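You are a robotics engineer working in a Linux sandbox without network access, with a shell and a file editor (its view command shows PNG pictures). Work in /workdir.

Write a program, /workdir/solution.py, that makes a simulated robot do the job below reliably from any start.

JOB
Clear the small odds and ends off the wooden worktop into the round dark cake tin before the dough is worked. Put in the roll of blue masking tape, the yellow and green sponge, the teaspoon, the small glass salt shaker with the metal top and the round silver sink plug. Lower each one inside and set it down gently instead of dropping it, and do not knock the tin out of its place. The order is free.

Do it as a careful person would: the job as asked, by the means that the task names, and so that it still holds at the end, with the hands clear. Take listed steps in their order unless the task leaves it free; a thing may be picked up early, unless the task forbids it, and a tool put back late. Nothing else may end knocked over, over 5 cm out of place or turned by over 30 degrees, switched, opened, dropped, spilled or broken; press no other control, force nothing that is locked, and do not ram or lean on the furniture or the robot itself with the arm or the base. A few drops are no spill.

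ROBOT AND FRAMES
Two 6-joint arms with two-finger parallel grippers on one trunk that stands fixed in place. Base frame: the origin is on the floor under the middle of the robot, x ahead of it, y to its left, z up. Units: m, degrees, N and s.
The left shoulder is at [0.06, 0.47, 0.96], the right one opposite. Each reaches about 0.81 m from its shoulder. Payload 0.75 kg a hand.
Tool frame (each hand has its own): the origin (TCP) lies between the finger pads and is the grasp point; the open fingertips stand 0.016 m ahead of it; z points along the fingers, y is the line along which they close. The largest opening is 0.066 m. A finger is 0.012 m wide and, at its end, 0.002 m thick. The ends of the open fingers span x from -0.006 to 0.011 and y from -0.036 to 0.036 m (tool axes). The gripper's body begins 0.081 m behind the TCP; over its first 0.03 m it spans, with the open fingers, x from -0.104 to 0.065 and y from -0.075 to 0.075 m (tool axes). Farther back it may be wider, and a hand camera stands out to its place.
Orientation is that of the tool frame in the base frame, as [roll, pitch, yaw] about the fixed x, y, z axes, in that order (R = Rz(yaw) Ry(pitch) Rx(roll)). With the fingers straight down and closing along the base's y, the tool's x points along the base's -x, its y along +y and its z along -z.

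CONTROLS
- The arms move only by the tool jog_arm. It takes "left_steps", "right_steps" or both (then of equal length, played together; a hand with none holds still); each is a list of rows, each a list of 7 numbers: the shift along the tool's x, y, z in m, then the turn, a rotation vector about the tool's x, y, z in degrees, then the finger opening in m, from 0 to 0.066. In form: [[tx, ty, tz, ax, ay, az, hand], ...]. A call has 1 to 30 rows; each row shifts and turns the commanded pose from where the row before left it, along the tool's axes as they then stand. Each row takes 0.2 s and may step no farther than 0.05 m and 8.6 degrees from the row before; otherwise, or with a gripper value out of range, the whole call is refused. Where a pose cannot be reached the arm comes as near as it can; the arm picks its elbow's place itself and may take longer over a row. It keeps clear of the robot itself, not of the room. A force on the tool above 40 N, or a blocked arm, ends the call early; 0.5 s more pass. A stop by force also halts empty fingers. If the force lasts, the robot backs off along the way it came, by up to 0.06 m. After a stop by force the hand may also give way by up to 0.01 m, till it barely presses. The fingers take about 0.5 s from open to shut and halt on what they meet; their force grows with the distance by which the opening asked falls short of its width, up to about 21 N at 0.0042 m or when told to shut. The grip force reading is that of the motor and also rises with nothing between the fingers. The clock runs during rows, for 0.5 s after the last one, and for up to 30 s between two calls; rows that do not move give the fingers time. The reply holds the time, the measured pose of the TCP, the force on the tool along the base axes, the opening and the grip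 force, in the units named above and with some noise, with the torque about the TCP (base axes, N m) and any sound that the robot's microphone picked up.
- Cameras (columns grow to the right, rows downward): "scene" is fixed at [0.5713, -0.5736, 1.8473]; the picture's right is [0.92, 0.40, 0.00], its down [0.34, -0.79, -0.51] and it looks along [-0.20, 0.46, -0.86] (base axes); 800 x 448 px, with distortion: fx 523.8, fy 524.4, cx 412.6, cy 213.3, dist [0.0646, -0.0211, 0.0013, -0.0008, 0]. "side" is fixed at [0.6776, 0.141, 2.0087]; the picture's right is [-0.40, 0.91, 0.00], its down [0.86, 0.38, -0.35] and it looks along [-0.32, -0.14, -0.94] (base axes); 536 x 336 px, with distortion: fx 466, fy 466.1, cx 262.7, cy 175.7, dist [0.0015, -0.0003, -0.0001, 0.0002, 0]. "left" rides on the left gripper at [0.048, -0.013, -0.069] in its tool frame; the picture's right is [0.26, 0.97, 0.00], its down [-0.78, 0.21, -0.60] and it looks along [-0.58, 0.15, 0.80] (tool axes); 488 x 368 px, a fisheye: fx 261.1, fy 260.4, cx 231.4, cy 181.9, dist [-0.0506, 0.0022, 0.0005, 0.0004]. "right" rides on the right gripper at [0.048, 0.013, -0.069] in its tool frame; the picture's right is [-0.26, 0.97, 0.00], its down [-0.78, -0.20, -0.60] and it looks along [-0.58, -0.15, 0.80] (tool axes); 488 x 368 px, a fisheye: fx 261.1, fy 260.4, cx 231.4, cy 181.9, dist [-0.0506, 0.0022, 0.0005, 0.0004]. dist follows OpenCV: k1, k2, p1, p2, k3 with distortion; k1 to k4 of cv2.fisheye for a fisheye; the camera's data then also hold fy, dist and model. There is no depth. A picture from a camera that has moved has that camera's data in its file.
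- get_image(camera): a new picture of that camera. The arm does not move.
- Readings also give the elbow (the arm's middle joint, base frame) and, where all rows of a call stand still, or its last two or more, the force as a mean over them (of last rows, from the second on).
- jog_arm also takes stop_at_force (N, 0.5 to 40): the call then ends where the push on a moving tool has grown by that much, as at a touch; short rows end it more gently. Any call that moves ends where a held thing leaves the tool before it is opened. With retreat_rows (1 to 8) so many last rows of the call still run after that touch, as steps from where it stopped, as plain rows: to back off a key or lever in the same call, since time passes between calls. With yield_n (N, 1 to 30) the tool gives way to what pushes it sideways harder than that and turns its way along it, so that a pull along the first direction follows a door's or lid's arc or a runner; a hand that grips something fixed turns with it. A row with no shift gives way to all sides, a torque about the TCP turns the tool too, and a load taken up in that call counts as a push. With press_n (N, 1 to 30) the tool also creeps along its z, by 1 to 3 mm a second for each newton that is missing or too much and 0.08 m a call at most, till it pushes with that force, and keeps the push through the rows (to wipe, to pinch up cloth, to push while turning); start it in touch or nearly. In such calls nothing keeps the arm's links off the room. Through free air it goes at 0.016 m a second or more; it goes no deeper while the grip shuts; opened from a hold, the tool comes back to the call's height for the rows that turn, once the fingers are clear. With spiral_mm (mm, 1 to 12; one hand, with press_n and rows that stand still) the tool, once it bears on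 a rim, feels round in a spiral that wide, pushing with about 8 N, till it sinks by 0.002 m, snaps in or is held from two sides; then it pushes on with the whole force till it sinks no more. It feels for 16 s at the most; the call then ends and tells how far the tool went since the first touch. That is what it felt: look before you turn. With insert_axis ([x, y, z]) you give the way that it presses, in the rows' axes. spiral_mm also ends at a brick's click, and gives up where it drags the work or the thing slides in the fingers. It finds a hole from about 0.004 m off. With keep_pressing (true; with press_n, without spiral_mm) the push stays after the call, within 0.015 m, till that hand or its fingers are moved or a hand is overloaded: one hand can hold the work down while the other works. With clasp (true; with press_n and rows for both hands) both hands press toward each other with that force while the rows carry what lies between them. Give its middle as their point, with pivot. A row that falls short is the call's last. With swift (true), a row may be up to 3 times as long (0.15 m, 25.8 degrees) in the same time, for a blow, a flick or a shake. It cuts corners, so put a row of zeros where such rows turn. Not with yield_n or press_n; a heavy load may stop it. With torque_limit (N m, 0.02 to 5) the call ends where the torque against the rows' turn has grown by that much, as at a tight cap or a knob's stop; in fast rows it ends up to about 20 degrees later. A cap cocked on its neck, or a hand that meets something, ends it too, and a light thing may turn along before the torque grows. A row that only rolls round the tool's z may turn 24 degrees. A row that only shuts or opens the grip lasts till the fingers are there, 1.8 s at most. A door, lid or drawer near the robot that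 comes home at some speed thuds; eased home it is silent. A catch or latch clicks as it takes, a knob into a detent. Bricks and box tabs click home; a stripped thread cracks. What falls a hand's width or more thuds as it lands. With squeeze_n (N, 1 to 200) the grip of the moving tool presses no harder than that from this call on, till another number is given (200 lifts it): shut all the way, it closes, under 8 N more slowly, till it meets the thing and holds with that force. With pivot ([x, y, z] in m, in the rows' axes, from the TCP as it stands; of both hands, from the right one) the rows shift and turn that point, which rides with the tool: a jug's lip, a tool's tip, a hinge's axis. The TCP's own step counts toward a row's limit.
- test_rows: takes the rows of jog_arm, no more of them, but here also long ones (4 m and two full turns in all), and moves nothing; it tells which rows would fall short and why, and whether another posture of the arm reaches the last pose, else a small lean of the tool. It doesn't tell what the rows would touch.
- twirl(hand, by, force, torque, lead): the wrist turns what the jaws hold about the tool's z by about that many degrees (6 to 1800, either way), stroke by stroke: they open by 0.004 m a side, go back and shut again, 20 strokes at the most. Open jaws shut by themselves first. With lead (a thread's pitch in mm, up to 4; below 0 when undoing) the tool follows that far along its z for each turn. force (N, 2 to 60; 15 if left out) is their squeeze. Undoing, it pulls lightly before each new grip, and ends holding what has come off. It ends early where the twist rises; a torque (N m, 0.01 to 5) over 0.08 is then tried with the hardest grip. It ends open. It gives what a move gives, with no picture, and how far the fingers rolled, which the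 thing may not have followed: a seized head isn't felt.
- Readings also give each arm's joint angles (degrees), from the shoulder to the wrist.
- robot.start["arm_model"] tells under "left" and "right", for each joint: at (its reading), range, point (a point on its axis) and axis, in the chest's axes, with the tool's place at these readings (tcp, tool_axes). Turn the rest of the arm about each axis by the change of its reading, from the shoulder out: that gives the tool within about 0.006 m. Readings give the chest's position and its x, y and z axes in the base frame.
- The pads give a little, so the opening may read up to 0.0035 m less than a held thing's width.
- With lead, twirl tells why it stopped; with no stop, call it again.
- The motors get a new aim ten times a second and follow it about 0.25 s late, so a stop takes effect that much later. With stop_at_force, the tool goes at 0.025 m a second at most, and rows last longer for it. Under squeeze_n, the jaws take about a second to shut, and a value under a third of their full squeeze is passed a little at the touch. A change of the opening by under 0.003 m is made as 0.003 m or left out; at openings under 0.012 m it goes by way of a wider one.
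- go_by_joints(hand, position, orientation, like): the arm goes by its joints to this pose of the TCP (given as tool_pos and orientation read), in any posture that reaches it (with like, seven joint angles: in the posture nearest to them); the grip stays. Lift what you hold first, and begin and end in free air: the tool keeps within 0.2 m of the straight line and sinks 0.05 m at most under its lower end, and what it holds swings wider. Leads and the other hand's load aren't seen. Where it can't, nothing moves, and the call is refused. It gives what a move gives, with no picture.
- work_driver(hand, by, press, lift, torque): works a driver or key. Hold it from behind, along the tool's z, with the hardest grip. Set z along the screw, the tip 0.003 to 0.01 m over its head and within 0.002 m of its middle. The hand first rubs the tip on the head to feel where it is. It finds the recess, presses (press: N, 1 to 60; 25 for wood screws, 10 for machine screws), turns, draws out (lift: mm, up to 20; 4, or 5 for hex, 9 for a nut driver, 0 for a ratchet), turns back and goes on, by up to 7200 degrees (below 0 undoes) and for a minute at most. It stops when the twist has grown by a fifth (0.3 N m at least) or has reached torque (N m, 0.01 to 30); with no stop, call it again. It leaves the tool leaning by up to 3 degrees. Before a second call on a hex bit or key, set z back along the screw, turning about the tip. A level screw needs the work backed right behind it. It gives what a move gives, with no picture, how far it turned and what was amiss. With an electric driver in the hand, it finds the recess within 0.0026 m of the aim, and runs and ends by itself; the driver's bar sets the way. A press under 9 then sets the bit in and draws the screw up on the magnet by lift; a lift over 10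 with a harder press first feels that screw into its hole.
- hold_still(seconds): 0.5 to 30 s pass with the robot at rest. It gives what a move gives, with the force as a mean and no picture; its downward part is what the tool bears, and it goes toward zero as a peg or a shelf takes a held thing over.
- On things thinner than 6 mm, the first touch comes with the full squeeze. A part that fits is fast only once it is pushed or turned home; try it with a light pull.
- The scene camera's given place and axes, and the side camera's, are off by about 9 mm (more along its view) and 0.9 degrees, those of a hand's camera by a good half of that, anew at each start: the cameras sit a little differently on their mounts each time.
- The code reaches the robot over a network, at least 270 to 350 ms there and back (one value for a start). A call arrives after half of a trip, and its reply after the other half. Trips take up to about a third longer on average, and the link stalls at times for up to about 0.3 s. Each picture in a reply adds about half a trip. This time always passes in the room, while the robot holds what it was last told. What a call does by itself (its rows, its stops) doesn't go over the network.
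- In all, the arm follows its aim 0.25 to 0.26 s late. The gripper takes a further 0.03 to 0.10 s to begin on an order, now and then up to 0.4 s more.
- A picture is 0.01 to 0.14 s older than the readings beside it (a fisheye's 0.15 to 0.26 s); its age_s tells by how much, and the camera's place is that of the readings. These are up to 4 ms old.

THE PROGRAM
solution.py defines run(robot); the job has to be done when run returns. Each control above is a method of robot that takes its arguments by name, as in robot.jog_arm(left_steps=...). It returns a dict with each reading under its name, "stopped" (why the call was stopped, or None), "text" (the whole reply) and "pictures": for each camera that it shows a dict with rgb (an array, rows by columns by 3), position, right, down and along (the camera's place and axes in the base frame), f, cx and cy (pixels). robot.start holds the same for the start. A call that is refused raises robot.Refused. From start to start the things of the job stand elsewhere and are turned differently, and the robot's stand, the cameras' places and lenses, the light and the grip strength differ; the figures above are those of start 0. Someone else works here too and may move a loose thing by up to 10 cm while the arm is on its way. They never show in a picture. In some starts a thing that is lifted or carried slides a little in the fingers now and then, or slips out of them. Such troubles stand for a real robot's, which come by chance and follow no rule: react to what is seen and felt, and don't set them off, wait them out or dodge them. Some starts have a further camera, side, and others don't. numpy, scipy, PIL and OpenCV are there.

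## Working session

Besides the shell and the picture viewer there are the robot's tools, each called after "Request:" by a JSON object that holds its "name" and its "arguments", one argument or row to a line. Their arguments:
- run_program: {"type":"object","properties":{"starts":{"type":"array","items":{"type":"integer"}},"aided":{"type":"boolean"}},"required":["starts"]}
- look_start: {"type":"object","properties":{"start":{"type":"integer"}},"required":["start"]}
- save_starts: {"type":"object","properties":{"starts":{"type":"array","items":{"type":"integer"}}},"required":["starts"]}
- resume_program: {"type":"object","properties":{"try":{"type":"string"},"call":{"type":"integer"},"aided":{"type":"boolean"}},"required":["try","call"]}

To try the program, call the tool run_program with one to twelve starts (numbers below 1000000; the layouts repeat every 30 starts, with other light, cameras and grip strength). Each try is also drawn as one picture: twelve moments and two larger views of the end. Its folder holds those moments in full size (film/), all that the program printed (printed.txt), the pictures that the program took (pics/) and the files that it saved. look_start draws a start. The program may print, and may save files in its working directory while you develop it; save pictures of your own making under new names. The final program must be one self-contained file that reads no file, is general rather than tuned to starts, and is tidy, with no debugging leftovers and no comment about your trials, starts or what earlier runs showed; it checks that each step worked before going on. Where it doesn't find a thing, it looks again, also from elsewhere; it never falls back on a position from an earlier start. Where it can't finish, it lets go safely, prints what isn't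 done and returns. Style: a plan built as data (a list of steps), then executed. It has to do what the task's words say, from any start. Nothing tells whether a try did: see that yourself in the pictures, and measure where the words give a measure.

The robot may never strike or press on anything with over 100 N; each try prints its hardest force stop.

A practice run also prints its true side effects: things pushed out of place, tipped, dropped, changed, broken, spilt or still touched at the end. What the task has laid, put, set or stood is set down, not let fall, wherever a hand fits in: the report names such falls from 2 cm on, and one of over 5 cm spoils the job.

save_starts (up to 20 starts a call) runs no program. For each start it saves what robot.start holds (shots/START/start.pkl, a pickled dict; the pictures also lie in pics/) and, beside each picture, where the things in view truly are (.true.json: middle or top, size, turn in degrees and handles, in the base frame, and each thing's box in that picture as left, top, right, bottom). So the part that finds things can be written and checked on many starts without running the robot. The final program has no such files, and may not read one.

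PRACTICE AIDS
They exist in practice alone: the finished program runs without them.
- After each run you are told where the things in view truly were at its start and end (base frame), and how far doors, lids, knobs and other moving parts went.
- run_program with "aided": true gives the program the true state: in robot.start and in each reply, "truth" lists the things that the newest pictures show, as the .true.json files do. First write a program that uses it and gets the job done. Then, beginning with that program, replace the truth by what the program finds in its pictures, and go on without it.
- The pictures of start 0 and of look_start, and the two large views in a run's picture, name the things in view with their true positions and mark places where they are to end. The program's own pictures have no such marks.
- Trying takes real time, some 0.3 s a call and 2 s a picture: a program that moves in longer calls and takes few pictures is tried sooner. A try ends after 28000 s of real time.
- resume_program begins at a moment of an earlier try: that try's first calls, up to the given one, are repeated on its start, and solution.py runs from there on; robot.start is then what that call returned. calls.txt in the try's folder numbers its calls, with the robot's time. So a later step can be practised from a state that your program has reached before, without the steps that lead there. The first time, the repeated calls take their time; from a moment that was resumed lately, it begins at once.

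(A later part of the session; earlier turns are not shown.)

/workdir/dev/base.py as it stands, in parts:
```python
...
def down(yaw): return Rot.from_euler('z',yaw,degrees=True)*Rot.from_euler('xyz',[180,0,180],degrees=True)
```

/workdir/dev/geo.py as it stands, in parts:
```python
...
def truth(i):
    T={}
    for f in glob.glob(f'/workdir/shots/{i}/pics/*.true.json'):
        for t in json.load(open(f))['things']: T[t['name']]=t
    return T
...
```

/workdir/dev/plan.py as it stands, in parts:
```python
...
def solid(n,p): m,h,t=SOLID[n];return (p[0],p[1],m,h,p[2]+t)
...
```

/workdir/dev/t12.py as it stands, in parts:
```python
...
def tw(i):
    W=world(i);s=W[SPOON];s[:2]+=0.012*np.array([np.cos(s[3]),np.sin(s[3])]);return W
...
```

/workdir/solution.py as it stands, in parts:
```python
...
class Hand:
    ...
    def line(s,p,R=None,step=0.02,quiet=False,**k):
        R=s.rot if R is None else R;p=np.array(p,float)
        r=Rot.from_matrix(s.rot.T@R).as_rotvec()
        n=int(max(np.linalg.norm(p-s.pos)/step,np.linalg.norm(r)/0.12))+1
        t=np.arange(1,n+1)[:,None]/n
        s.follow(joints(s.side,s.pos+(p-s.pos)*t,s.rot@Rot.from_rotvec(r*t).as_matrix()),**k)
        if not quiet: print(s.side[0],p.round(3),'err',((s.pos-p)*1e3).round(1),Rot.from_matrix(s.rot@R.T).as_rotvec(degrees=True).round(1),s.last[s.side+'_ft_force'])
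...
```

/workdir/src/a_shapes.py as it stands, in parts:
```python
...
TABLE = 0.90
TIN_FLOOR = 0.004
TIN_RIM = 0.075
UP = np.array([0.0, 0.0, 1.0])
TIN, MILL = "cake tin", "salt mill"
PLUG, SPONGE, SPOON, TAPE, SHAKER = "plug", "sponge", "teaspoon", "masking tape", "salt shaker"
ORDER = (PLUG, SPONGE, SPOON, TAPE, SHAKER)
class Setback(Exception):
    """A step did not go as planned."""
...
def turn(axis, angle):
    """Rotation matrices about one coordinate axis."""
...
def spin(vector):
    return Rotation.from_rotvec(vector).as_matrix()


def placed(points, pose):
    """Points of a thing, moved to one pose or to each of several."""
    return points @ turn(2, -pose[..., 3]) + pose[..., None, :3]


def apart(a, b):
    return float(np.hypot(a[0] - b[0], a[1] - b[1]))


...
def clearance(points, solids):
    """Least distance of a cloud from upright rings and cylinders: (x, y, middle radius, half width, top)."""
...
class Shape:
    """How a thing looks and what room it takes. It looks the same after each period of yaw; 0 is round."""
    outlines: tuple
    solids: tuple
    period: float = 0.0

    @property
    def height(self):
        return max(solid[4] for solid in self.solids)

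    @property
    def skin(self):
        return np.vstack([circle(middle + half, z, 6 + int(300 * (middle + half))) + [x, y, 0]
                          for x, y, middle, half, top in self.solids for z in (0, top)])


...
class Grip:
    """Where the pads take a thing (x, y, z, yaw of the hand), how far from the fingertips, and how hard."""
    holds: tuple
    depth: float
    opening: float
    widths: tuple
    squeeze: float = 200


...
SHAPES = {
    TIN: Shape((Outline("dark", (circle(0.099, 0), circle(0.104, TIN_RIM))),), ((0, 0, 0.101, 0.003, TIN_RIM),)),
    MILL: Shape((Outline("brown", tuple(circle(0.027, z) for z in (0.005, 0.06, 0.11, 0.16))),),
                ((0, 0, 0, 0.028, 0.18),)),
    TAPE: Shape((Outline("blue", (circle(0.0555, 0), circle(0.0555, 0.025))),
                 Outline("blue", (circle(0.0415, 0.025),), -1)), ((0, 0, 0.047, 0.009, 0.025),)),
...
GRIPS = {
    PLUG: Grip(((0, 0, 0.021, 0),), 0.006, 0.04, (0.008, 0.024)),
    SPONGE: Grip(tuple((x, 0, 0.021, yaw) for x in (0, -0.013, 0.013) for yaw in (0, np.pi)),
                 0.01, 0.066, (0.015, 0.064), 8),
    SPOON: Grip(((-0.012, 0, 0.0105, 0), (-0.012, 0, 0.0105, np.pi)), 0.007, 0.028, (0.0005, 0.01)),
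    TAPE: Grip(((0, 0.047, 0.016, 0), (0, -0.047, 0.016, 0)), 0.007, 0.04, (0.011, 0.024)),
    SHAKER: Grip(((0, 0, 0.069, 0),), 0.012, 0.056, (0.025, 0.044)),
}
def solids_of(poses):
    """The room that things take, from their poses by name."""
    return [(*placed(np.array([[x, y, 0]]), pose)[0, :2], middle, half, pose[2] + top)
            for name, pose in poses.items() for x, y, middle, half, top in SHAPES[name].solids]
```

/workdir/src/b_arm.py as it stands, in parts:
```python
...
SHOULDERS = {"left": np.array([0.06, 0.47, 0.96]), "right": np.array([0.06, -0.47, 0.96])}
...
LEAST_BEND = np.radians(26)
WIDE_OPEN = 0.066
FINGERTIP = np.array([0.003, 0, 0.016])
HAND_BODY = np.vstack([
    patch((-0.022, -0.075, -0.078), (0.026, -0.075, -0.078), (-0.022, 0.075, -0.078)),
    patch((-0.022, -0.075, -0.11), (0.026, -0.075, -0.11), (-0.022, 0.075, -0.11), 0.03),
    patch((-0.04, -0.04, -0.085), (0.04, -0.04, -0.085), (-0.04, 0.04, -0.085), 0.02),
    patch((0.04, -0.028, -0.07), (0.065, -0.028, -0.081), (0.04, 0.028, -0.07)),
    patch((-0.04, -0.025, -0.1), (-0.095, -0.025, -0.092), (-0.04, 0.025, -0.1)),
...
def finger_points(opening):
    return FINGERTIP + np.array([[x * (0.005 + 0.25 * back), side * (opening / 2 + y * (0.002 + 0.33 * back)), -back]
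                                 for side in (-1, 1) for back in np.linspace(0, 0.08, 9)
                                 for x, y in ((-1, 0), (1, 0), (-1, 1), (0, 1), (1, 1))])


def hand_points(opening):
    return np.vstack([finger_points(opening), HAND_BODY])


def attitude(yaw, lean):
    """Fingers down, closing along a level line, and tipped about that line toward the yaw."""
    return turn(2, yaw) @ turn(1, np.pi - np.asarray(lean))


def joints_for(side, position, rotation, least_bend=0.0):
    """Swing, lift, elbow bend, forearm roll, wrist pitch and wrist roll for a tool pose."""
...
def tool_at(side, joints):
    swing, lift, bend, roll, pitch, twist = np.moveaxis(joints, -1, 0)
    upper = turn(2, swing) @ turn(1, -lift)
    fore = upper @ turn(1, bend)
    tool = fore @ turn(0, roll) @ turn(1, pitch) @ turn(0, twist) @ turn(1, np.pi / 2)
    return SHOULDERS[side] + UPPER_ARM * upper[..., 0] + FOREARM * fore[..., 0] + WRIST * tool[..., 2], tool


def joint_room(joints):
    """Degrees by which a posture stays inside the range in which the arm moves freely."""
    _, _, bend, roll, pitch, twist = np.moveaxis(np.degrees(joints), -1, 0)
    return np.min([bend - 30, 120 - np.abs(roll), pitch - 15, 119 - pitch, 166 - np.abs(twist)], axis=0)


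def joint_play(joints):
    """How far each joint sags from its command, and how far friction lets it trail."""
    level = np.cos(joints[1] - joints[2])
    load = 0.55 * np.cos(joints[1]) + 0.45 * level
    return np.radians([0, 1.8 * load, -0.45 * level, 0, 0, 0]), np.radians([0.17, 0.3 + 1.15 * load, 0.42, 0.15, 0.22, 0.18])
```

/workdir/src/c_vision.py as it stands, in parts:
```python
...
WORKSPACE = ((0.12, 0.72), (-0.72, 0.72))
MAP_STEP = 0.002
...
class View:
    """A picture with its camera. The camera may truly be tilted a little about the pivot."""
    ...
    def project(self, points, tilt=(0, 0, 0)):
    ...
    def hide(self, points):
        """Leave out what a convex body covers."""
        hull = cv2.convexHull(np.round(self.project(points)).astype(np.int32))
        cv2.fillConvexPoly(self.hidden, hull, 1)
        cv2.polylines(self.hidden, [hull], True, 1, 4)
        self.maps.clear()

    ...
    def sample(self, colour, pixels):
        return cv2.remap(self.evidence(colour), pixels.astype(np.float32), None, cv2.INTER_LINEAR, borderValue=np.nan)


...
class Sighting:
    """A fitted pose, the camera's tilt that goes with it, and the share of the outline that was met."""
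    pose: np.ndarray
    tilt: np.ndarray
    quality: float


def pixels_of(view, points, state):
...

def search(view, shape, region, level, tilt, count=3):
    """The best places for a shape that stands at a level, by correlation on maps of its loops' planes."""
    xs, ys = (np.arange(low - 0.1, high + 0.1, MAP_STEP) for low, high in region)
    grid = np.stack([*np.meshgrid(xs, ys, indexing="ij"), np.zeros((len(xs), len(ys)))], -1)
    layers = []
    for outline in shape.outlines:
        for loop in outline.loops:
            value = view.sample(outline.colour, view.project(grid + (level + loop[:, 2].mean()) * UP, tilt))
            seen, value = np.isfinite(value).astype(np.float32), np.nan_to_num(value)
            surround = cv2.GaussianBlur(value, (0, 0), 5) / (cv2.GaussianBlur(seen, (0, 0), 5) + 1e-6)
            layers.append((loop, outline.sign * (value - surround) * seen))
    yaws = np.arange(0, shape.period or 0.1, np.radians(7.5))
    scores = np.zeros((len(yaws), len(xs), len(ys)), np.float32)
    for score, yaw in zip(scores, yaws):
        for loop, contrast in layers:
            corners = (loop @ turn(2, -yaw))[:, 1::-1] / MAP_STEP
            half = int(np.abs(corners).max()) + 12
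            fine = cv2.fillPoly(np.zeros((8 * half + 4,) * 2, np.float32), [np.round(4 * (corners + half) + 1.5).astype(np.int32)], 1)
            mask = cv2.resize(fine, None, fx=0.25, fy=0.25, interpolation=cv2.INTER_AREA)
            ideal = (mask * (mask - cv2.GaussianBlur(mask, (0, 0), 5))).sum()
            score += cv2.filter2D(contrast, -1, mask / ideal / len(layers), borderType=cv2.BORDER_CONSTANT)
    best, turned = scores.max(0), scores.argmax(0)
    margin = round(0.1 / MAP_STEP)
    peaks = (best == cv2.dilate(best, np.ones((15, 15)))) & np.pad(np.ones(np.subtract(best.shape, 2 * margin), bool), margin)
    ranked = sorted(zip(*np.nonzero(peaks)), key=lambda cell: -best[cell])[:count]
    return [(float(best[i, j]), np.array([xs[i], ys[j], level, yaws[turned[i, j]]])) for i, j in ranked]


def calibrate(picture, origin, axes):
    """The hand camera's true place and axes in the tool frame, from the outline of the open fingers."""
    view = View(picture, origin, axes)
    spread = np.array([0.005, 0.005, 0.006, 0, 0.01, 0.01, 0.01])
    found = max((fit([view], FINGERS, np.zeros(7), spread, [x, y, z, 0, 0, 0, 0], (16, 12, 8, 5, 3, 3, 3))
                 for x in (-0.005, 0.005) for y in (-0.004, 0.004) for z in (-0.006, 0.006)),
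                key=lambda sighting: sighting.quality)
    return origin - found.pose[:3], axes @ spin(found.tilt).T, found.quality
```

View /workdir/v/a.jpg

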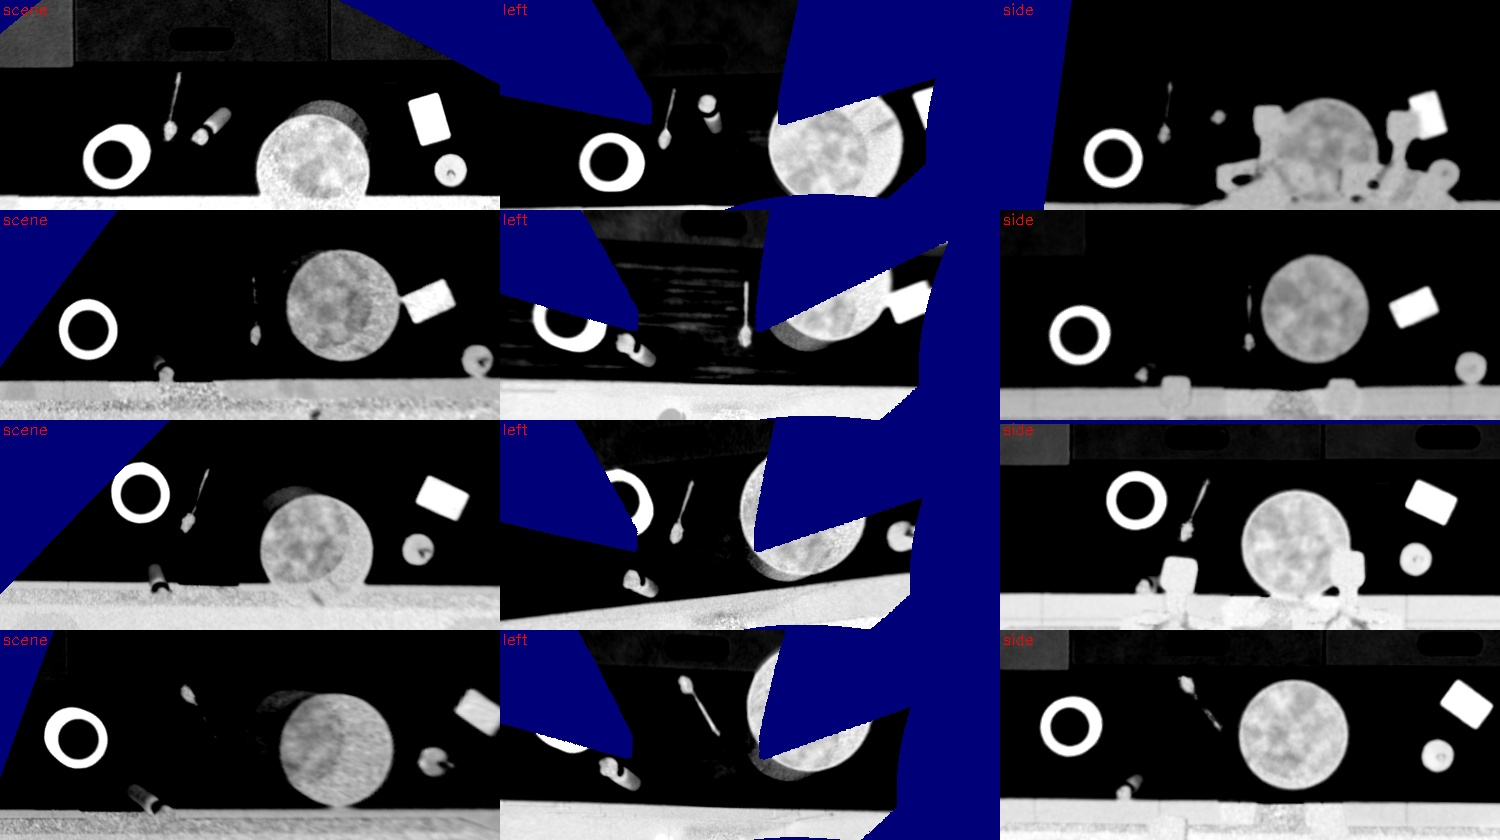

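```bash
cd /workdir/src; python - <<'E'
s=open('c_vision.py').read()
old=s[s.index("def search("):s.index("    yaws = np.arange(0, shape.period")]
new='''def contrast_map(view, outline, points, tilt):
    """How a colour stands out from its surroundings on a plane. Broad patches of it are background."""
    pixels = view.project(points, tilt)
    value = view.sample(outline.colour, pixels)
    seen, value = np.isfinite(value), np.nan_to_num(value)
    if outline.colour == "metal":
        width = int((np.ptp(outline.loops[0][:, 1]) + 0.02) / MAP_STEP) | 1
        broad = cv2.morphologyEx(((value > 0.25) | ~seen).astype(np.uint8), cv2.MORPH_OPEN,
                                 cv2.getStructuringElement(cv2.MORPH_ELLIPSE, (width, width)))
        coloured = (view.sample("blue", pixels) > 0.6) | (view.sample("green", pixels) > 0.6)
        seen &= cv2.dilate(broad | cv2.medianBlur(coloured.astype(np.uint8), 3), np.ones((5, 5))) == 0
    seen = seen.astype(np.float32)
    surround = cv2.GaussianBlur(value * seen, (0, 0), 5) / (cv2.GaussianBlur(seen, (0, 0), 5) + 1e-6)
    return outline.sign * (value - surround) * seen


def search(view, shape, region, level, tilt, count=3):
    """The best places for a shape that stands at a level, by correlation on maps of its loops' planes."""
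    xs, ys = (np.arange(low - 0.1, high + 0.1, MAP_STEP) for low, high in region)
    grid = np.stack([*np.meshgrid(xs, ys, indexing="ij"), np.zeros((len(xs), len(ys)))], -1)
    layers = [(loop, contrast_map(view, outline, grid + (level + loop[:, 2].mean()) * UP, tilt))
              for outline in shape.outlines for loop in outline.loops]
'''
s=s.replace(old,new)
s=s.replace('''def calibrate(''','''def find(view, name, region, tilt, doubt, level=TABLE):
    """The best sighting of a thing within a region, or None. Doubt is how unsure the camera's tilt is."""
    shape = SHAPES[name]
    spread = np.array([0.01, 0.01, 0.004, 0.15 * bool(shape.period), doubt, doubt, doubt / 2])
    sightings = []
    for score, pose in search(view, shape, region, level, tilt):
        if score > shape.least_score:
            sightings.append(fit([view], shape.outlines, np.r_[pose, tilt], spread, reaches=(9, 6, 4, 3, 3)))
            sightings[-1].score = score * sightings[-1].quality
    return max((s for s in sightings if s.quality > shape.least_quality), key=lambda s: s.score, default=None)


def around(pose, distance):
    return [(middle - distance, middle + distance) for middle in pose[:2]]


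def calibrate(''')
s=s.replace("    quality: float\n","    quality: float\n    score: float = 0.0\n")
open('c_vision.py','w').write(s)
s=open('a_shapes.py').read()
s=s.replace("    period: float = 0.0\n","    period: float = 0.0\n    least_score: float = 0.12\n    least_quality: float = 0.45\n")
open('a_shapes.py','w').write(s)
E
cat > d_hand.py <<'E'
# ---------------------------------------------------------------- moving a hand

def paced(side, path, speed):
    """Resample a joint path into rows that start and end softly; speed is in metres a row."""
    positions, _ = tool_at(side, path)
    cost = np.maximum(np.linalg.norm(np.diff(positions, axis=0), axis=1) / speed,
                      np.abs(np.diff(path, axis=0)).max(1) / 0.13)
    run = np.r_[0, np.cumsum(cost + 1e-9)]
    count = int(1.3 * run[-1]) + 1
    share = np.arange(1, count + 1) / count
    share -= 0.6 * np.sin(2 * np.pi * share) / (2 * np.pi)
    return np.stack([np.interp(share * run[-1], run, joint) for joint in path.T], -1)


def straight(side, start, end):
    """The joint path of a straight line between two tool poses."""
    share = np.linspace(0, 1, 16)[:, None]
    swing = Rotation.from_matrix(start[1].T @ end[1]).as_rotvec()
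    return joints_for(side, start[0] + share * (end[0] - start[0]), start[1] @ spin(share * swing), LEAST_BEND)


class Hand:
    """One arm with its gripper and camera. Poses asked of it are true ones: its known tilt is taken out."""

    def __init__(self, robot, side):
        self.robot, self.side = robot, side
        self.read(robot.start)
        self.aim = self.joints + joint_play(self.joints)[0]
        self.opening = WIDE_OPEN
        self.tilt = np.zeros(3)
        self.load = None
        self.brightest = None
        self.mount = None
        self.calibrations = 0

    def read(self, reply):
        self.position = np.array(reply[f"{self.side}_tool_pos"])
        self.rotation = Rotation.from_euler("xyz", reply[f"{self.side}_orientation"], degrees=True).as_matrix()
        self.joints = joints_for(self.side, self.position, self.rotation)
        self.width = reply[f"{self.side}_gripper_width"]
        self.stopped = reply["stopped"]

    @property
    def pose(self):
        return self.position, spin(self.tilt) @ self.rotation

    def send(self, rows, **options):
        for first in range(0, len(rows), 30):
            steps = np.array(rows[first:first + 30], float).tolist()
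            self.read(self.robot.jog_arm(**{f"{self.side}_steps": steps}, **options))
            if self.stopped:
                break

    def follow(self, path, **options):
        """Lead the joints through a path, commanding ahead by their sag and friction."""
        rows, joints, aim = [], self.joints, self.aim
        position, rotation = tool_at(self.side, aim)
        for goal in path:
            sag, friction = joint_play(goal)
            lead = np.clip(aim - joints - sag + friction * (goal - joints) / np.radians(0.03), -friction, friction)
            joints, aim = goal, goal + sag + lead
            next_position, next_rotation = tool_at(self.side, aim)
            shift = rotation.T @ (next_position - position)
            swing = Rotation.from_matrix(rotation.T @ next_rotation).as_rotvec()
            count = int(max(np.linalg.norm(shift) / 0.049, np.linalg.norm(swing) / 0.148)) + 1
            rows += [[*spin(-swing * i / count) @ shift / count, *np.degrees(swing / count), self.opening]
                     for i in range(count)]
            position, rotation = next_position, next_rotation
        self.send(rows + [[0] * 6 + [self.opening]], **options)
        self.aim = aim + self.joints - joints

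    def run_path(self, path, tolerance):
        self.follow(path)
        short = np.linalg.norm(tool_at(self.side, path[-1])[0] - self.position)
        if self.stopped or short > tolerance:
            raise Setback(f"the {self.side} hand ended {short * 1000:.0f} mm short ({self.stopped or 'held up'})")

    def move(self, position, rotation=None, speed=0.015, tolerance=0.02):
        """Go in a straight line."""
        rotation = self.rotation if rotation is None else spin(-self.tilt) @ rotation
        path = straight(self.side, (self.position, self.rotation), (position, rotation))
        self.run_path(paced(self.side, path, speed), tolerance)

    def settle(self, position, rotation, within):
        """Go in a straight line and take out what is left of the error."""
        for _ in range(3):
            self.move(position, rotation)
            if np.linalg.norm(self.position - position) < within:
                break

    def room(self, positions, rotations, solids):
        """Clearance of the hand and its load from the things and the worktop at true poses."""
        cloud = hand_points(max(self.opening, self.width))
        if self.load is not None:
            cloud = np.vstack([cloud, self.load])
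        points = positions[..., None, :] + cloud @ np.swapaxes(rotations, -1, -2)
        return np.minimum(clearance(points, solids), points[..., 2].min(-1) - TABLE)

    def travel(self, position, rotation, solids, margin):
        """Go to a pose by the lowest way that keeps a margin: straight up, across by the joints, straight down."""
        start, end = (self.position, self.rotation), (position, spin(-self.tilt) @ rotation)
        for height in np.arange(min(start[0][2], position[2]), 1.25, 0.01):
            tops = [(np.r_[at[:2], max(at[2], height)], turned) for at, turned in (start, end)]
            across = np.linspace(*(joints_for(self.side, *top, LEAST_BEND) for top in tops), 40)
            across[:, 4] = np.minimum(across[:, 4], np.radians(122))
            positions, rotations = tool_at(self.side, across)
            if self.room(positions, spin(self.tilt) @ rotations, solids).min() >= margin:
                legs = (straight(self.side, start, tops[0]), across, straight(self.side, tops[1], end))
                speed = 0.035 if self.load is None else 0.025
                return self.run_path(np.vstack([paced(self.side, leg, speed) for leg in legs]), 0.03)
        raise Setback(f"no clear way for the {self.side} hand")

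    def lower(self, goal, expected):
        """Sink toward a point until something is touched. Friction feels like a touch, so an unlikely one is retried."""
        for _ in range(8):
            height = self.position[2]
            path = straight(self.side, (self.position, self.rotation), (goal, self.rotation))
            self.follow(paced(self.side, path, 0.004), stop_at_force=3)
            if not self.stopped or self.position[2] < expected + 0.002 or height - self.position[2] < 0.001:
                break
        return bool(self.stopped)

    def set_opening(self, opening, step=WIDE_OPEN, **options):
        """Move the fingers, gently if the step is small."""
        widths = np.linspace(self.width, opening, int(abs(opening - self.width) / step) + 2)[1:]
        self.opening = opening
        self.send([[0] * 6 + [width] for width in np.clip([*widths, opening], 0, WIDE_OPEN)], **options)

    def look(self):
        """A view from the hand's camera, with the fingers and the load left out."""
        picture = self.robot.get_image(camera=self.side)["pictures"][self.side]
        if self.mount is None or (self.width > WIDE_OPEN - 0.001 and self.calibrations < 4):
            self.brightest = picture["rgb"] if self.brightest is None else np.maximum(self.brightest, picture["rgb"])
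            nominal = View(picture)
            *self.mount, quality = calibrate({**picture, "rgb": self.brightest},
                                             self.rotation.T @ (nominal.origin - self.position), nominal.axes @ self.rotation)
            self.calibrations += quality > 0.5
        view = View(picture, self.position + self.rotation @ self.mount[0], self.mount[1] @ self.rotation.T, self.position)
        for body in [*np.split(finger_points(self.width), 2), *([] if self.load is None else [self.load])]:
            view.hide(self.position + body @ self.rotation.T)
        return view


E
cat > e_plan.py <<'E'
# ---------------------------------------------------------------- planning

LEANS = np.radians(np.arange(-45, 46, 5))
ALL_YAWS = np.radians(np.arange(0, 360, 15))
ENOUGH_ROOM = 0.016
REGRASP_COST = 0.007


@dataclass(frozen=True)
class Step:
    """Put a thing at a spot, given from the foot of what it is to rest on, at one of some yaws."""
    name: str
    support: str
    spot: np.ndarray
    yaws: np.ndarray


@dataclass(frozen=True)
class Move:
    """One way to take a thing from a pose to another with one grip."""
    name: str
    side: str
    hold: tuple
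    lean: float
    source: np.ndarray
    goal: np.ndarray
    room: float
    score: float


def grasp_pose(name, pose, hold, lean):
    rotation = attitude(pose[..., 3] + hold[3], lean)
    pads = placed(np.array([hold[:3]]), pose)[..., 0, :]
    return pads - rotation @ (FINGERTIP - GRIPS[name].depth * UP), rotation


def way_in(rotation):
    """The line, one metre high, by which a grasp is neared: upright, or along the fingers to keep the thing in sight."""
    along = rotation[..., 2] / rotation[..., 2:, 2]
    return np.where(rotation[..., 2:, 0] < 0, along, UP)


def turned_to(pose, yaws):
    return np.c_[np.tile(pose[:3], (len(yaws), 1)), yaws]


def grasp_rooms(side, name, poses, solids, picking, holds=None, leans=LEANS):
    """Clearance of the hand (-1 out of reach) and its wrist roll, for each hold, lean and pose of a thing."""
    grip = GRIPS[name]
    grasps = [grasp_pose(name, poses, hold, leans[:, None]) for hold in holds or grip.holds]
    position, rotation = (np.array(part) for part in zip(*grasps))
    rise = 0.04 * way_in(rotation) if picking else (TABLE + TIN_RIM + 0.015 - poses[0, 2]) * UP
    joints = joints_for(side, position, rotation)
    free = (joint_room(joints) > 0) & (joint_room(joints_for(side, position + rise, rotation)) > -3)
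    points = position[free][:, None] + hand_points(grip.opening if picking else grip.release) @ np.swapaxes(rotation[free], 1, 2)
    room = np.full(free.shape, -1.0)
    room[free] = np.minimum(clearance(points, solids), points[:, -len(HAND_BODY):, 2].min(1) - TABLE - 0.005)
    if picking:
        tall = [solid for solid in solids if solid[4] > TABLE + 0.05]
        room[free] = np.minimum(room[free], clearance(points + rise[free][:, None], tall))
    return room, joints[..., 5]


def sources_of(name, pose):
    return pose[None] if SHAPES[name].period else turned_to(pose, ALL_YAWS)


def best_move(name, side, sources, goals, picks, puts):
    """The move with most room at both ends, little lean, a good view and little turning of the wrist."""
    pick, put = np.minimum(picks[0], 2 * ENOUGH_ROOM)[..., None], np.minimum(puts[0], 2 * ENOUGH_ROOM)[..., None, :]
    room = np.minimum(pick, put)
    score = (np.minimum(room, ENOUGH_ROOM) + 0.05 * (pick + put)
             - 0.008 * (LEANS[:, None, None] + 0.15) ** 2
             - 0.0005 * np.abs(picks[1][..., None] - puts[1][..., None, :]))
    best = np.unravel_index(np.argmax(score), score.shape)
    return Move(name, side, GRIPS[name].holds[best[0]], LEANS[best[1]], sources[best[2]], goals[best[3]], room[best], score[best])


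def choose_move(name, source, goals, solids, goal_solids):
    sources = sources_of(name, source)
    return max((best_move(name, side, sources, goals, grasp_rooms(side, name, sources, solids, True),
                          grasp_rooms(side, name, goals, goal_solids, False)) for side in SHOULDERS),
               key=lambda move: move.score)


def arrangement(heading, hand, sponge_yaw):
    """The steps for one way of packing the tin: turned to a heading, and mirrored if hand is -1."""
    def spot(x, y, z):
        return turn(2, heading) @ [x, hand * y, z]

    lengthwise = abs(np.cos(sponge_yaw))
    sponge, shaker = spot(-0.022 - 0.011 * lengthwise, 0, TIN_FLOOR), spot(0.048, -0.046, TIN_FLOOR)
    top = SHAPES[SPONGE].height
    spoon = spot(0.003, 0, top)
    fits = clearance(placed(SHAPES[SPOON].skin, turned_to(sponge + spoon, ALL_YAWS)),
                     solids_of({TIN: np.zeros(4), SHAKER: np.r_[shaker, 0]})) > 0.009
    return [Step(PLUG, TIN, spot(0.05, 0.024 + 0.008 * lengthwise, TIN_FLOOR), ALL_YAWS),
            Step(SPONGE, TIN, sponge, heading + hand * sponge_yaw + np.array([0, np.pi])),
            Step(SPOON, SPONGE, spoon, ALL_YAWS[fits]),
            Step(TAPE, SPONGE, spot(-0.006 * (1 - lengthwise), 0, top + 0.006), ALL_YAWS),
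            Step(SHAKER, TIN, shaker, ALL_YAWS)]


def make_plan(poses):
    """The steps of the arrangement that leaves the hands most room."""
    remaining, picks, tall = dict(poses), {}, {}
    for name in ORDER:
        source = remaining.pop(name, None)
        tall[name] = [solid for solid in solids_of(remaining) if solid[4] > TABLE + 0.05]
        for side in SHOULDERS:
            picks[name, side] = -1 if source is None else grasp_rooms(
                side, name, sources_of(name, source), solids_of(remaining), True)[0].max(2)
    known = {}

    def merit(steps):
        spots, rooms = {TIN: poses[TIN][:3]}, []
        for step in steps:
            spots[step.name] = spots[step.support] + step.spot
            goals = turned_to(spots[step.name], step.yaws)
            key = step.name, goals.round(4).tobytes()
            if key not in known:
                puts = {side: np.minimum(grasp_rooms(side, step.name, goals, tall[step.name], False)[0].max(2), ENOUGH_ROOM)
                        - 0.008 * (LEANS + 0.15) ** 2 for side in SHOULDERS}
                known[key] = max(np.maximum(np.minimum(put, picks[step.name, side]), put - REGRASP_COST).max()
                                 for side, put in puts.items())
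            rooms.append(known[key])
        return min(rooms) + 0.5 * np.mean(rooms)

    return max((arrangement(heading, hand, sponge_yaw) for heading in ALL_YAWS[::2] for hand in (1, -1)
                for sponge_yaw in ALL_YAWS[:12:3]), key=merit)


E
cat > f_job.py <<'E'
# ---------------------------------------------------------------- the job

LOOKOUTS = {"left": (0.14, 0.31, 0.47), "right": (-0.16, -0.33, -0.5)}
LOOKOUT_X, LOOKOUT_Z = 0.29, 1.16
ATTEMPTS = 4


class Job:
    def __init__(self, robot):
        self.robot = robot
        self.hands = {side: Hand(robot, side) for side in SHOULDERS}
        self.poses = {}
        self.packed = set()

    def solids(self, *but):
        return solids_of({name: pose for name, pose in self.poses.items() if name not in but})

    def note(self, name, pose):
        """Take a new pose of a thing. What lies in the tin goes along with it."""
        if name == TIN:
            for inside in self.packed:
                self.poses[inside] = self.poses[inside] + np.r_[(pose - self.poses[TIN])[:3], 0]
        self.poses[name] = np.array(pose)

    # -- looking

    def go_to_lookout(self, hand, y):
        position = np.array([LOOKOUT_X, y, LOOKOUT_Z])
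        if np.linalg.norm(hand.position - position) > 0.03:
            hand.travel(position, attitude(0, 0), self.solids(), 0.02)

    def park(self, hand):
        self.go_to_lookout(hand, LOOKOUTS[hand.side][-1])

    def survey(self):
        """Look over the whole worktop from both hands and the fixed cameras, and note what lies on it."""
        views = []
        for side, hand in self.hands.items():
            for y in LOOKOUTS[side]:
                self.go_to_lookout(hand, y)
                views.append((hand.look(), hand))
        for camera in ("scene", "side"):
            if camera in self.robot.start["pictures"]:
                views.append((View(self.robot.get_image(camera=camera)["pictures"][camera]), None))
        for name in (TIN, TAPE, SPONGE, PLUG, SPOON, SHAKER, MILL):
            if name in self.packed:
                continue
            found = []
            for view, hand in views:
                region = WORKSPACE if hand is None else (WORKSPACE[0], around(view.origin, 0.3)[1])
                sighting = find(view, name, region, np.zeros(3) if hand is None else hand.tilt, 0.0 if hand is None else 0.03)
                if sighting:
                    found.append((sighting, view))
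            if found:
                best = max((sighting for sighting, _ in found), key=lambda sighting: sighting.score)
                agreed = [(sighting, view) for sighting, view in found if apart(sighting.pose, best.pose) < 0.05]
                self.note(name, np.r_[np.median([sighting.pose[:2] for sighting, _ in agreed], 0), TABLE, best.pose[3]])
                for sighting, view in agreed:
                    if name in (PLUG, SPOON):
                        view.hide((placed(SHAPES[name].skin, sighting.pose) - view.pivot) @ spin(sighting.tilt) + view.pivot)
            elif name != TIN:
                self.poses.pop(name, None)

    def check_neighbours(self, view, hand, name):
        """Correct the places of the tall things near a thing from a view of it."""
        for other in (TIN, MILL, SHAKER):
            if other != name and other in self.poses and other not in self.packed and apart(self.poses[other], self.poses[name]) < 0.25:
                sighting = find(view, other, around(self.poses[other], 0.04), hand.tilt, 0.0)
                if sighting:
                    self.note(other, sighting.pose)

    def refine(self, hand, name, views):
        """Fit a thing and the hand's tilt to all the views of it; False if they do not agree."""
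        shape = SHAPES[name]
        prior = np.r_[self.poses[name][:2], TABLE, self.poses[name][3], hand.tilt]
        spread = np.array([0.015, 0.015, 0.004, 0.15 * bool(shape.period), 0.04, 0.04, 0.01])
        sighting = fit(views, shape.outlines, prior, spread, np.r_[self.poses[name], hand.tilt], (24, 16, 12, 8, 5, 3, 3))
        if sighting.quality < shape.least_quality:
            return False
        self.note(name, sighting.pose)
        hand.tilt = sighting.tilt
        return True

    def sight(self, hand, name):
        """Find a thing anew near where it was, in a fresh view."""
        view = hand.look()
        sighting = find(view, name, around(self.poses[name], 0.13), hand.tilt, 0.03)
        if sighting is None:
            raise Setback(f"the {name} is not where it was")
        if SHAPES[name].period:
            period = SHAPES[name].period
            sighting.pose[3] -= period * np.round((sighting.pose[3] - self.poses[name][3]) / period)
        self.note(name, sighting.pose)
        hand.tilt = sighting.tilt
        return view

    # -- choosing

    def goals_of(self, step):
        support = step.support if step.support in self.packed else TIN
        spot = self.poses[support][:3] + step.spot
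        if support != step.support:
            spot[2] += TIN_FLOOR - SHAPES[step.support].height
        return turned_to(spot, step.yaws)

    def goal_solids(self, name):
        return [solid for solid in self.solids(name) if solid[4] > TABLE + 0.05]

    def choose(self, step):
        """The move into the tin or, where that is cramped, one to a handier place on the worktop."""
        name, goals = step.name, self.goals_of(step)
        source, solids, goal_solids = self.poses[name], self.solids(name), self.goal_solids(name)
        direct = choose_move(name, source, goals, solids, goal_solids)
        if direct.room > ENOUGH_ROOM - REGRASP_COST:
            return direct, True
        best, best_room = direct, direct.room + REGRASP_COST
        puts = {side: grasp_rooms(side, name, goals, goal_solids, False) for side in SHOULDERS}
        if max(room.max() for room, _ in puts.values()) > best_room:
            for stages in self.free_places(name):
                onward = [best_move(name, side, stages, goals, grasp_rooms(side, name, stages, solids, True), put)
                          for side, put in puts.items()]
                second = max(onward, key=lambda move: move.score)
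                first = choose_move(name, source, sources_of(name, second.source), solids, solids)
                if min(first.room, second.room) > best_room + 0.001:
                    best, best_room = first, min(first.room, second.room)
                if best_room > ENOUGH_ROOM:
                    break
        return best, best is direct

    def free_places(self, name, count=14):
        """Poses for a thing on the bare worktop, within the area that things were seen to stand on, nearest the tin first."""
        xs, ys = np.meshgrid(*(np.arange(low, high, 0.03) for low, high in WORKSPACE))
        places = []
        for x, y in sorted(zip(xs.flat, ys.flat), key=lambda place: apart(place, self.poses[TIN])):
            poses = turned_to(np.array([x, y, TABLE]), ALL_YAWS if SHAPES[name].period else [0])
            skins = placed(SHAPES[name].skin, poses)
            on_worktop = ((skins[..., :2] > self.worktop[0]) & (skins[..., :2] < self.worktop[1])).all((1, 2))
            free = on_worktop & (clearance(skins, self.solids(name)) > 0.03)
            if free.any() and apart((x, y), self.poses[TIN]) > 0.13:
                places.append(poses[free] if SHAPES[name].period else sources_of(name, poses[0]))
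            if len(places) == count:
                break
        return places

    # -- picking up

    def grasp_of(self, move):
        pose = self.poses[move.name]
        pose = pose if SHAPES[move.name].period else np.r_[pose[:3], move.source[3]]
        return pose, *grasp_pose(move.name, pose, move.hold, move.lean)

    def still_good(self, move):
        pose = self.grasp_of(move)[0]
        room = grasp_rooms(move.side, move.name, pose[None], self.solids(move.name), True, [move.hold], np.array([move.lean]))[0]
        return room.item() > max(min(move.room - 0.003, 0.009), 0.002) and apart(pose, move.source) < 0.06

    def hover(self, hand, position, rotation, height, margin, solids):
        """The pose on the way in at a height over a grasp, raised until it keeps a margin."""
        position = position + height * way_in(rotation)
        while hand.room(position, rotation, solids) < margin:
            position = position + 0.01 * UP
        return position, rotation

    def close_in(self, move):
        """Bring the open hand just over the thing, looking as it goes. False if the move no longer suits."""
        name, hand = move.name, self.hands[move.side]
        grip = GRIPS[name]
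        near = SHAPES[name].height - move.hold[2] + grip.depth + 0.012
        hand.travel(*self.hover(hand, *self.grasp_of(move)[1:], near + 0.06, 0.03, self.solids()), self.solids(), 0.025)
        views = [self.sight(hand, name)]
        for _ in range(5):
            self.check_neighbours(views[0], hand, name)
            if not self.still_good(move):
                return False
            _, position, rotation = self.grasp_of(move)
            height = hand.position[2] - position[2]
            goal = position + max(near, height - 0.07) * way_in(rotation)
            if len(views) > 1 and np.linalg.norm(goal - hand.position) < 0.006:
                return True
            if apart(goal, hand.position) > 0.02 + (height - near) * max(np.tan(move.lean), 0):
                hand.travel(goal, rotation, self.solids(), min(0.015, hand.room(goal, rotation, self.solids())))
            else:
                hand.move(goal, rotation)
            views.append(hand.look())
            if not self.refine(hand, name, views):
                hand.move(hand.position + 0.06 * UP)
                return False
        return False

    def pick_up(self, move):
        name, hand = move.name, self.hands[move.side]
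        grip = GRIPS[name]
        pose, position, rotation = self.grasp_of(move)
        hand.opening = grip.opening
        hand.settle(position + (hand.position[2] - position[2] - 0.004) * way_in(rotation), rotation, 0.0012)
        hand.move(position, rotation, speed=0.006, tolerance=0.006)
        hand.set_opening(min(grip.widths[1], grip.opening), 0.007)
        hand.set_opening(0, squeeze_n=grip.squeeze)
        if not grip.widths[0] < hand.width < grip.widths[1]:
            raise Setback(f"the fingers shut to {hand.width * 1000:.1f} mm, not on the {name}")
        hand.load = (placed(SHAPES[name].skin, pose) - position) @ rotation
        hand.move(hand.position + 0.03 * UP, speed=0.01)
        self.check_hold(hand, name)

    def check_hold(self, hand, name):
        if hand.width < GRIPS[name].widths[0]:
            raise Setback(f"the {name} has left the fingers")

    # -- setting down

    def set_down(self, hand, name, position):
        """Lower the load until it rests, let go, and rise clear. Returns how far above the aim it came to rest."""
        hand.move(np.r_[position[:2], max(hand.position[2] - 0.012, position[2] + 0.02)], speed=0.006)
        touched = hand.lower(position - 0.012 * UP, position[2])
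        self.check_hold(hand, name)
        above = hand.position[2] - position[2]
        print(f"  {name}: {'touched' if touched else 'no touch'} {above * 1000:+.1f} mm from the aim")
        hand.set_opening(GRIPS[name].release, 0.004)
        hand.load = None
        hand.move(hand.position + (TABLE + SHAPES[SHAKER].height + 0.04 - hand.position[2]).clip(0.04) * UP, speed=0.01)
        hand.set_opening(WIDE_OPEN)
        return above

    def put_on_worktop(self, move):
        name, hand = move.name, self.hands[move.side]
        position, rotation = grasp_pose(name, move.goal, move.hold, move.lean)
        hand.travel(position + 0.035 * UP, rotation, self.solids(name), 0.02)
        self.check_hold(hand, name)
        self.set_down(hand, name, position)
        self.note(name, move.goal)

    def put_in_tin(self, move, step):
        name, hand = move.name, self.hands[move.side]
        views = []
        for height in (0.035, 0.012, 0.012, 0.012):
            goals = self.goals_of(step)
            rooms, twists = grasp_rooms(move.side, name, goals, self.goal_solids(name), False, [move.hold], np.array([move.lean]))
            chosen = np.argmax(np.minimum(rooms, ENOUGH_ROOM) - 0.002 * np.abs(np.angle(np.exp(1j * (goals[:, 3] - move.goal[3])))))
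            if rooms.flat[chosen] < 0:
                raise Setback(f"no room to lower the {name} into the tin")
            position, rotation = grasp_pose(name, goals[chosen], move.hold, move.lean)
            over = position + (TABLE + TIN_RIM + height - goals[0, 2]) * UP
            if len(views) > 1 and np.linalg.norm(over - hand.position) < 0.01:
                break
            if views and apart(over, hand.position) < 0.03:
                hand.move(over, rotation)
            else:
                hand.travel(over, rotation, self.solids(name), 0.02)
            self.check_hold(hand, name)
            views = views + [hand.look()] if views else [self.sight(hand, TIN)]
            if len(views) > 1 and not self.refine(hand, TIN, views):
                views = []
        hand.settle(over - 0.003 * UP, rotation, 0.002)
        self.set_down(hand, name, position)
        self.poses[name] = goals[chosen]
        self.packed.add(name)

    # -- the steps

    def stow(self, step):
        """Bring one thing into the tin, by way of the worktop if it needs another grip."""
        for _ in range(6):
            if step.name not in self.poses:
                raise Setback(f"the {step.name} is not to be seen")
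            move, into_tin = self.choose(step)
            print(f"{step.name}: {move.side} hand, lean {np.degrees(move.lean):.0f}, room {move.room * 1000:.0f} mm,",
                  "into the tin" if into_tin else "to a handier place")
            if move.room < 0:
                raise Setback(f"no room to take the {step.name}")
            self.park(self.hands["left" if move.side == "right" else "right"])
            if self.close_in(move):
                self.pick_up(move)
                if into_tin:
                    return self.put_in_tin(move, step)
                self.put_on_worktop(move)
        raise Setback(f"no good grip on the {step.name}")

    def let_go(self):
        for hand in self.hands.values():
            if hand.opening < WIDE_OPEN or hand.position[2] < TABLE + 0.12:
                hand.load = None
                hand.set_opening(min(hand.width + 0.012, WIDE_OPEN), 0.004)
                hand.move(hand.position + 0.08 * UP, tolerance=0.1)
                hand.set_opening(WIDE_OPEN)

    def execute(self, step):
        for _ in range(ATTEMPTS):
            try:
                return self.stow(step)
            except Setback as setback:
                print(f"{step.name}: {setback}")
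                self.let_go()
                self.survey()

    def run(self):
        self.survey()
        feet = np.vstack([placed(SHAPES[name].skin, pose) for name, pose in self.poses.items()])[:, :2]
        self.worktop = feet.min(0) + 0.015, feet.max(0) - 0.015
        for step in make_plan(self.poses):
            self.execute(step)
        for hand in self.hands.values():
            self.park(hand)
        left = [name for name in ORDER if name not in self.packed]
        print("Not done: " + ", ".join(left) if left else "All five things are in the tin.")


def run(robot):
    Job(robot).run()
E
python - <<'E'
s=open('a_shapes.py').read()
s=s.replace("    opening: float\n    widths","    opening: float\n    release: float\n    widths")
s=s.replace("0.006, 0.04, (0.008","0.006, 0.04, 0.032, (0.008").replace("0.01, 0.066, (0.015","0.01, 0.066, 0.066, (0.015").replace("0.007, 0.028, (0.0005","0.007, 0.028, 0.018, (0.0005").replace("0.007, 0.04, (0.011","0.007, 0.04, 0.03, (0.011").replace("0.012, 0.056, (0.025","0.012, 0.056, 0.048, (0.025")
open('a_shapes.py','w').write(s)
E
cat > z_debug.py <<'E'


import pickle as _pk, time as _tm, traceback as _tb
_LOG = []
class _Spy:
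    def __init__(s, r): s.r = r; s.start = r.start; s.Refused = r.Refused; s.truth = {}; s.t = 0; s.see(r.start)
    def see(s, rep):
        for t in rep.get("truth") or []: s.truth[t["name"]] = t
        s.t = rep.get("time", s.t)
    def jog_arm(s, **k):
        rep = s.r.jog_arm(**k); s.see(rep); h = "left" if "left_steps" in k else "right"
        o = {a: b for a, b in k.items() if not a.endswith("steps")}
        _LOG.append(("jog", k, {a: b for a, b in rep.items() if a != "pictures"}))
        extra = [l for l in rep["text"].split("\n") if any(w in l for w in ("sound", "heard", "short", "reach"))]
        if _VERBOSE or rep["stopped"] or extra:
            print(f"      [{s.t:.0f}s {h[0]} {len(k[h + '_steps'])}r {o or ''} {rep[h + '_tool_pos']} w{rep[h + '_gripper_width'] * 1e3:.1f} g{rep[h + '_gripper_force']} F{rep[h + '_ft_force']} {rep['stopped'] or ''} {extra or ''}]")
        return rep
    def get_image(s, **k):
        rep = s.r.get_image(**k); s.see(rep); return rep
    def __getattr__(s, n): return getattr(s.r, n)
_VERBOSE = True
def _err(job, name):
    t = job.robot.truth.get(name)
    if t is None or name not in job.poses: return "-"
    p = job.poses[name].copy()
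    if name == SPOON: p[:2] -= 0.012 * np.array([np.cos(p[3]), np.sin(p[3])])
    return f"{name[-6:]} {((p[:2] - t['centre'][:2]) * 1e3).round().astype(int)} z{(p[2] - TABLE) * 1e3:.1f}"
def _wrap(cls, n, after):
    f = getattr(cls, n)
    def g(self, *a, **k):
        r = f(self, *a, **k); after(self, r, *a); return r
    setattr(cls, n, g)
_wrap(Job, "survey", lambda j, r: print("   survey", " | ".join(_err(j, n) for n in SHAPES), {n[-4:]: p.round(3).tolist() for n, p in j.poses.items()} if not j.robot.truth else ""))
_wrap(Job, "sight", lambda j, r, h, n: print("   sight", _err(j, n), np.degrees(h.tilt).round(1), f"q{_Q[0]:.2f}"))
_wrap(Job, "refine", lambda j, r, h, n, v: print("   refine", r, _err(j, n), np.degrees(h.tilt).round(1), f"q{_Q[0]:.2f}"))
_wrap(Job, "check_neighbours", lambda j, r, v, h, n: print("   nb", " | ".join(_err(j, o) for o in (TIN, MILL, SHAKER) if o in j.poses and apart(j.poses[o], j.poses[n]) < 0.25)))
def _keep(h, v): _LOG.append(("look", h.side, v.picture, v.origin, v.axes, v.pivot, h.rotation, h.width, h.load, h.tilt, dict(h.robot.truth), {n: p.copy() for n, p in _JOB[0].poses.items()}, set(_JOB[0].packed)))
_wrap(Hand, "look", _keep)
_Q, _JOB, _fit, _find = [0], [None], fit, find
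def fit(*a, **k):
    r = _fit(*a, **k); _Q[0] = r.quality; return r
def find(*a, **k):
    r = _find(*a, **k); _Q[0] = r.quality if r else 0; return r
def run(robot):
    t0 = _tm.process_time(); _JOB[0] = Job(_Spy(robot))
    try: _JOB[0].run()
    except Exception: print(_tb.format_exc())
    finally:
        print("cpu", round(_tm.process_time() - t0), "robot", _JOB[0].robot.t); _pk.dump(_LOG, open("log.pkl", "wb"))
E
cat > build.sh <<'E'
#!/bin/bash
cd /workdir/src
cat a_shapes.py b_arm.py c_vision.py d_hand.py e_plan.py f_job.py > ../dev/lib.py
if [ "$1" = final ]; then cp ../dev/lib.py ../solution.py; else cat ../dev/lib.py ${1:-z_debug.py} $2 > ../solution.py; fi
python -m py_compile ../solution.py; rm -rf ../__pycache__
E
chmod +x build.sh; ./build.sh; cd ../dev; cat > t15.py <<'E'
from t12 import *
class R: pass
for i in map(int,sys.argv[1:]):
    r=R();r.start=geo.start(i);j=Job(r);j.poses=tw(i);t0=time.time()
    feet=np.vstack([placed(SHAPES[n].skin,p) for n,p in j.poses.items()])[:,:2];j.worktop=feet.min(0)+.015,feet.max(0)-.015
    plan=make_plan(j.poses);t1=time.time();out=[]
    for st in plan:
        for k in range(3):
            m,d=j.choose(st);out.append(f'{st.name[-4:]} {m.side[0]}{np.degrees(m.lean):3.0f} {m.room*1e3:2.0f}'+('' if d else f' ->{m.goal[:2].round(2)}'))
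            j.poses[st.name]=m.goal
            if d: j.packed.add(st.name);break
    print(i,' | '.join(out),round(t1-t0,1),round(time.time()-t1,1))
E
python t15.py $(seq 0 29)
```

```text
0 plug r 40  3 | onge r -5 31 ->[ 0.39 -0.15] | onge l 40 -2 | poon l -5 21 ->[0.48 0.18] | poon l-20 24 | tape l-25 16 | aker l-45  3 1.0 10.7
1 plug r 25 28 | onge r  5 24 | poon l 20 21 | tape l-20 32 | aker l-10 14 1.8 0.2
2 plug r-15 25 | onge r-10 16 | poon l-25 16 | tape l-20 32 | aker l-15 13 2.8 0.3
3 plug r-15 25 | onge r-10 16 | poon l-35 18 | tape l-35 25 | aker l-25 10 2.0 0.2
4 plug r 35 22 | onge r 15 15 | poon l-30 19 | tape l-25 32 | aker l-15 13 1.4 0.2
5 plug r 30 15 | onge r 15 15 | poon l 15 27 | tape l-10 32 | aker l -5 15 1.7 0.2
6 plug r-15 16 | onge r  0 28 | poon l-20 24 | tape l-20 32 | aker r-35 16 1.9 0.2
7 plug r 25 16 | onge r-10 20 | poon l-10 32 | tape l -5 32 | aker l-10 14 2.0 0.3
8 plug r-15 23 | onge r -5 24 | poon l-30 24 | tape l-25 16 | aker r-30 16 2.8 0.3
9 plug r 30 15 | onge r-10 20 | poon l 10 31 | tape l-10 32 | aker l-15 13 1.8 0.3
10 plug r-10 19 | onge r-10 30 | poon r-40  2 | tape l-30 18 | aker l-10 32 ->[0.33 0.03] | aker r 10 16 1.8 1.6
11 plug r-15 23 | onge r-10 17 | poon l-30 16 | tape l-30 32 | aker l-20 12 2.3 0.2
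12 plug r-15 23 | onge r -5 31 | poon l 30 17 | tape l-30 32 | aker l-20 12 1.9 0.2
13 plug r-15 25 | onge r -5 18 | poon l-25 10 | tape l-25 32 | aker l-15 13 2.1 0.2
14 plug r-15 22 | onge r-10 16 | poon r-10 -1000 | tape l-45 12 | aker r-35 16 1.6 0.7
15 plug r-10 21 | onge r-10 16 | poon l 25 27 | tape l-20 32 | aker l-10 14 1.8 0.2
16 plug r-15 23 | onge r -5 31 | poon l-10 32 | tape l -5 32 | aker r-30 16 2.0 0.2
17 plug r-15 23 | onge r -5 31 | poon l-25 26 | tape l-15 32 | aker l -5 15 2.7 0.3
18 plug r-15 25 | onge r-10 16 | poon r-35 12 | tape l-40 18 | aker l-15 32 ->[0.39 0.03] | aker r-20 18 2.6 0.9
19 plug r-15 23 | onge r -5 31 | poon l-20 31 | tape l-20 25 | aker r-35 16 1.8 0.2
20 plug r-15 23 | onge r -5 31 | poon r-25  4 | tape l-45 12 | aker r 35 16 2.3 0.8
21 plug r 25 28 | onge r  5 24 | poon l-35 13 | tape l-25 32 | aker l-15 13 1.3 0.2
22 plug r-15 25 | onge r-10 16 | poon l-35 13 | tape l 35 15 | aker r-15 18 2.5 0.3
23 plug r 25 18 | onge r-15 17 | poon l-30 18 | tape l-25 22 | aker r-35 16 1.5 0.2
24 plug r 25 27 | onge r-10 16 | poon l-30 16 | tape l-25 32 | aker l-20 12 1.4 0.2
25 plug r 30 25 | onge r  5 16 | poon l-25 26 | tape l-15 32 | aker l-10 14 1.5 0.2
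26 plug r-15 23 | onge r-10 30 | poon l  5 32 ->[0.33 0.03] | poon r 10 19 | tape l-40 20 | aker l-30 30 ->[0.45 0.  ] | aker r-25 17 2.9 1.0
27 plug r 40  3 | onge r  0 29 ->[ 0.39 -0.15] | onge l-45 -3 | poon l-20 32 | tape l-25 16 | aker l-45  3 1.1 9.3
28 plug r 40 19 | onge r-20 10 | poon l  5 22 | tape l-10 32 | aker l-10 17 2.3 0.3
29 plug r 40 19 | onge r-20 10 | poon l-10 32 | tape l-10 32 | aker l-10 17 2.4 0.3
```

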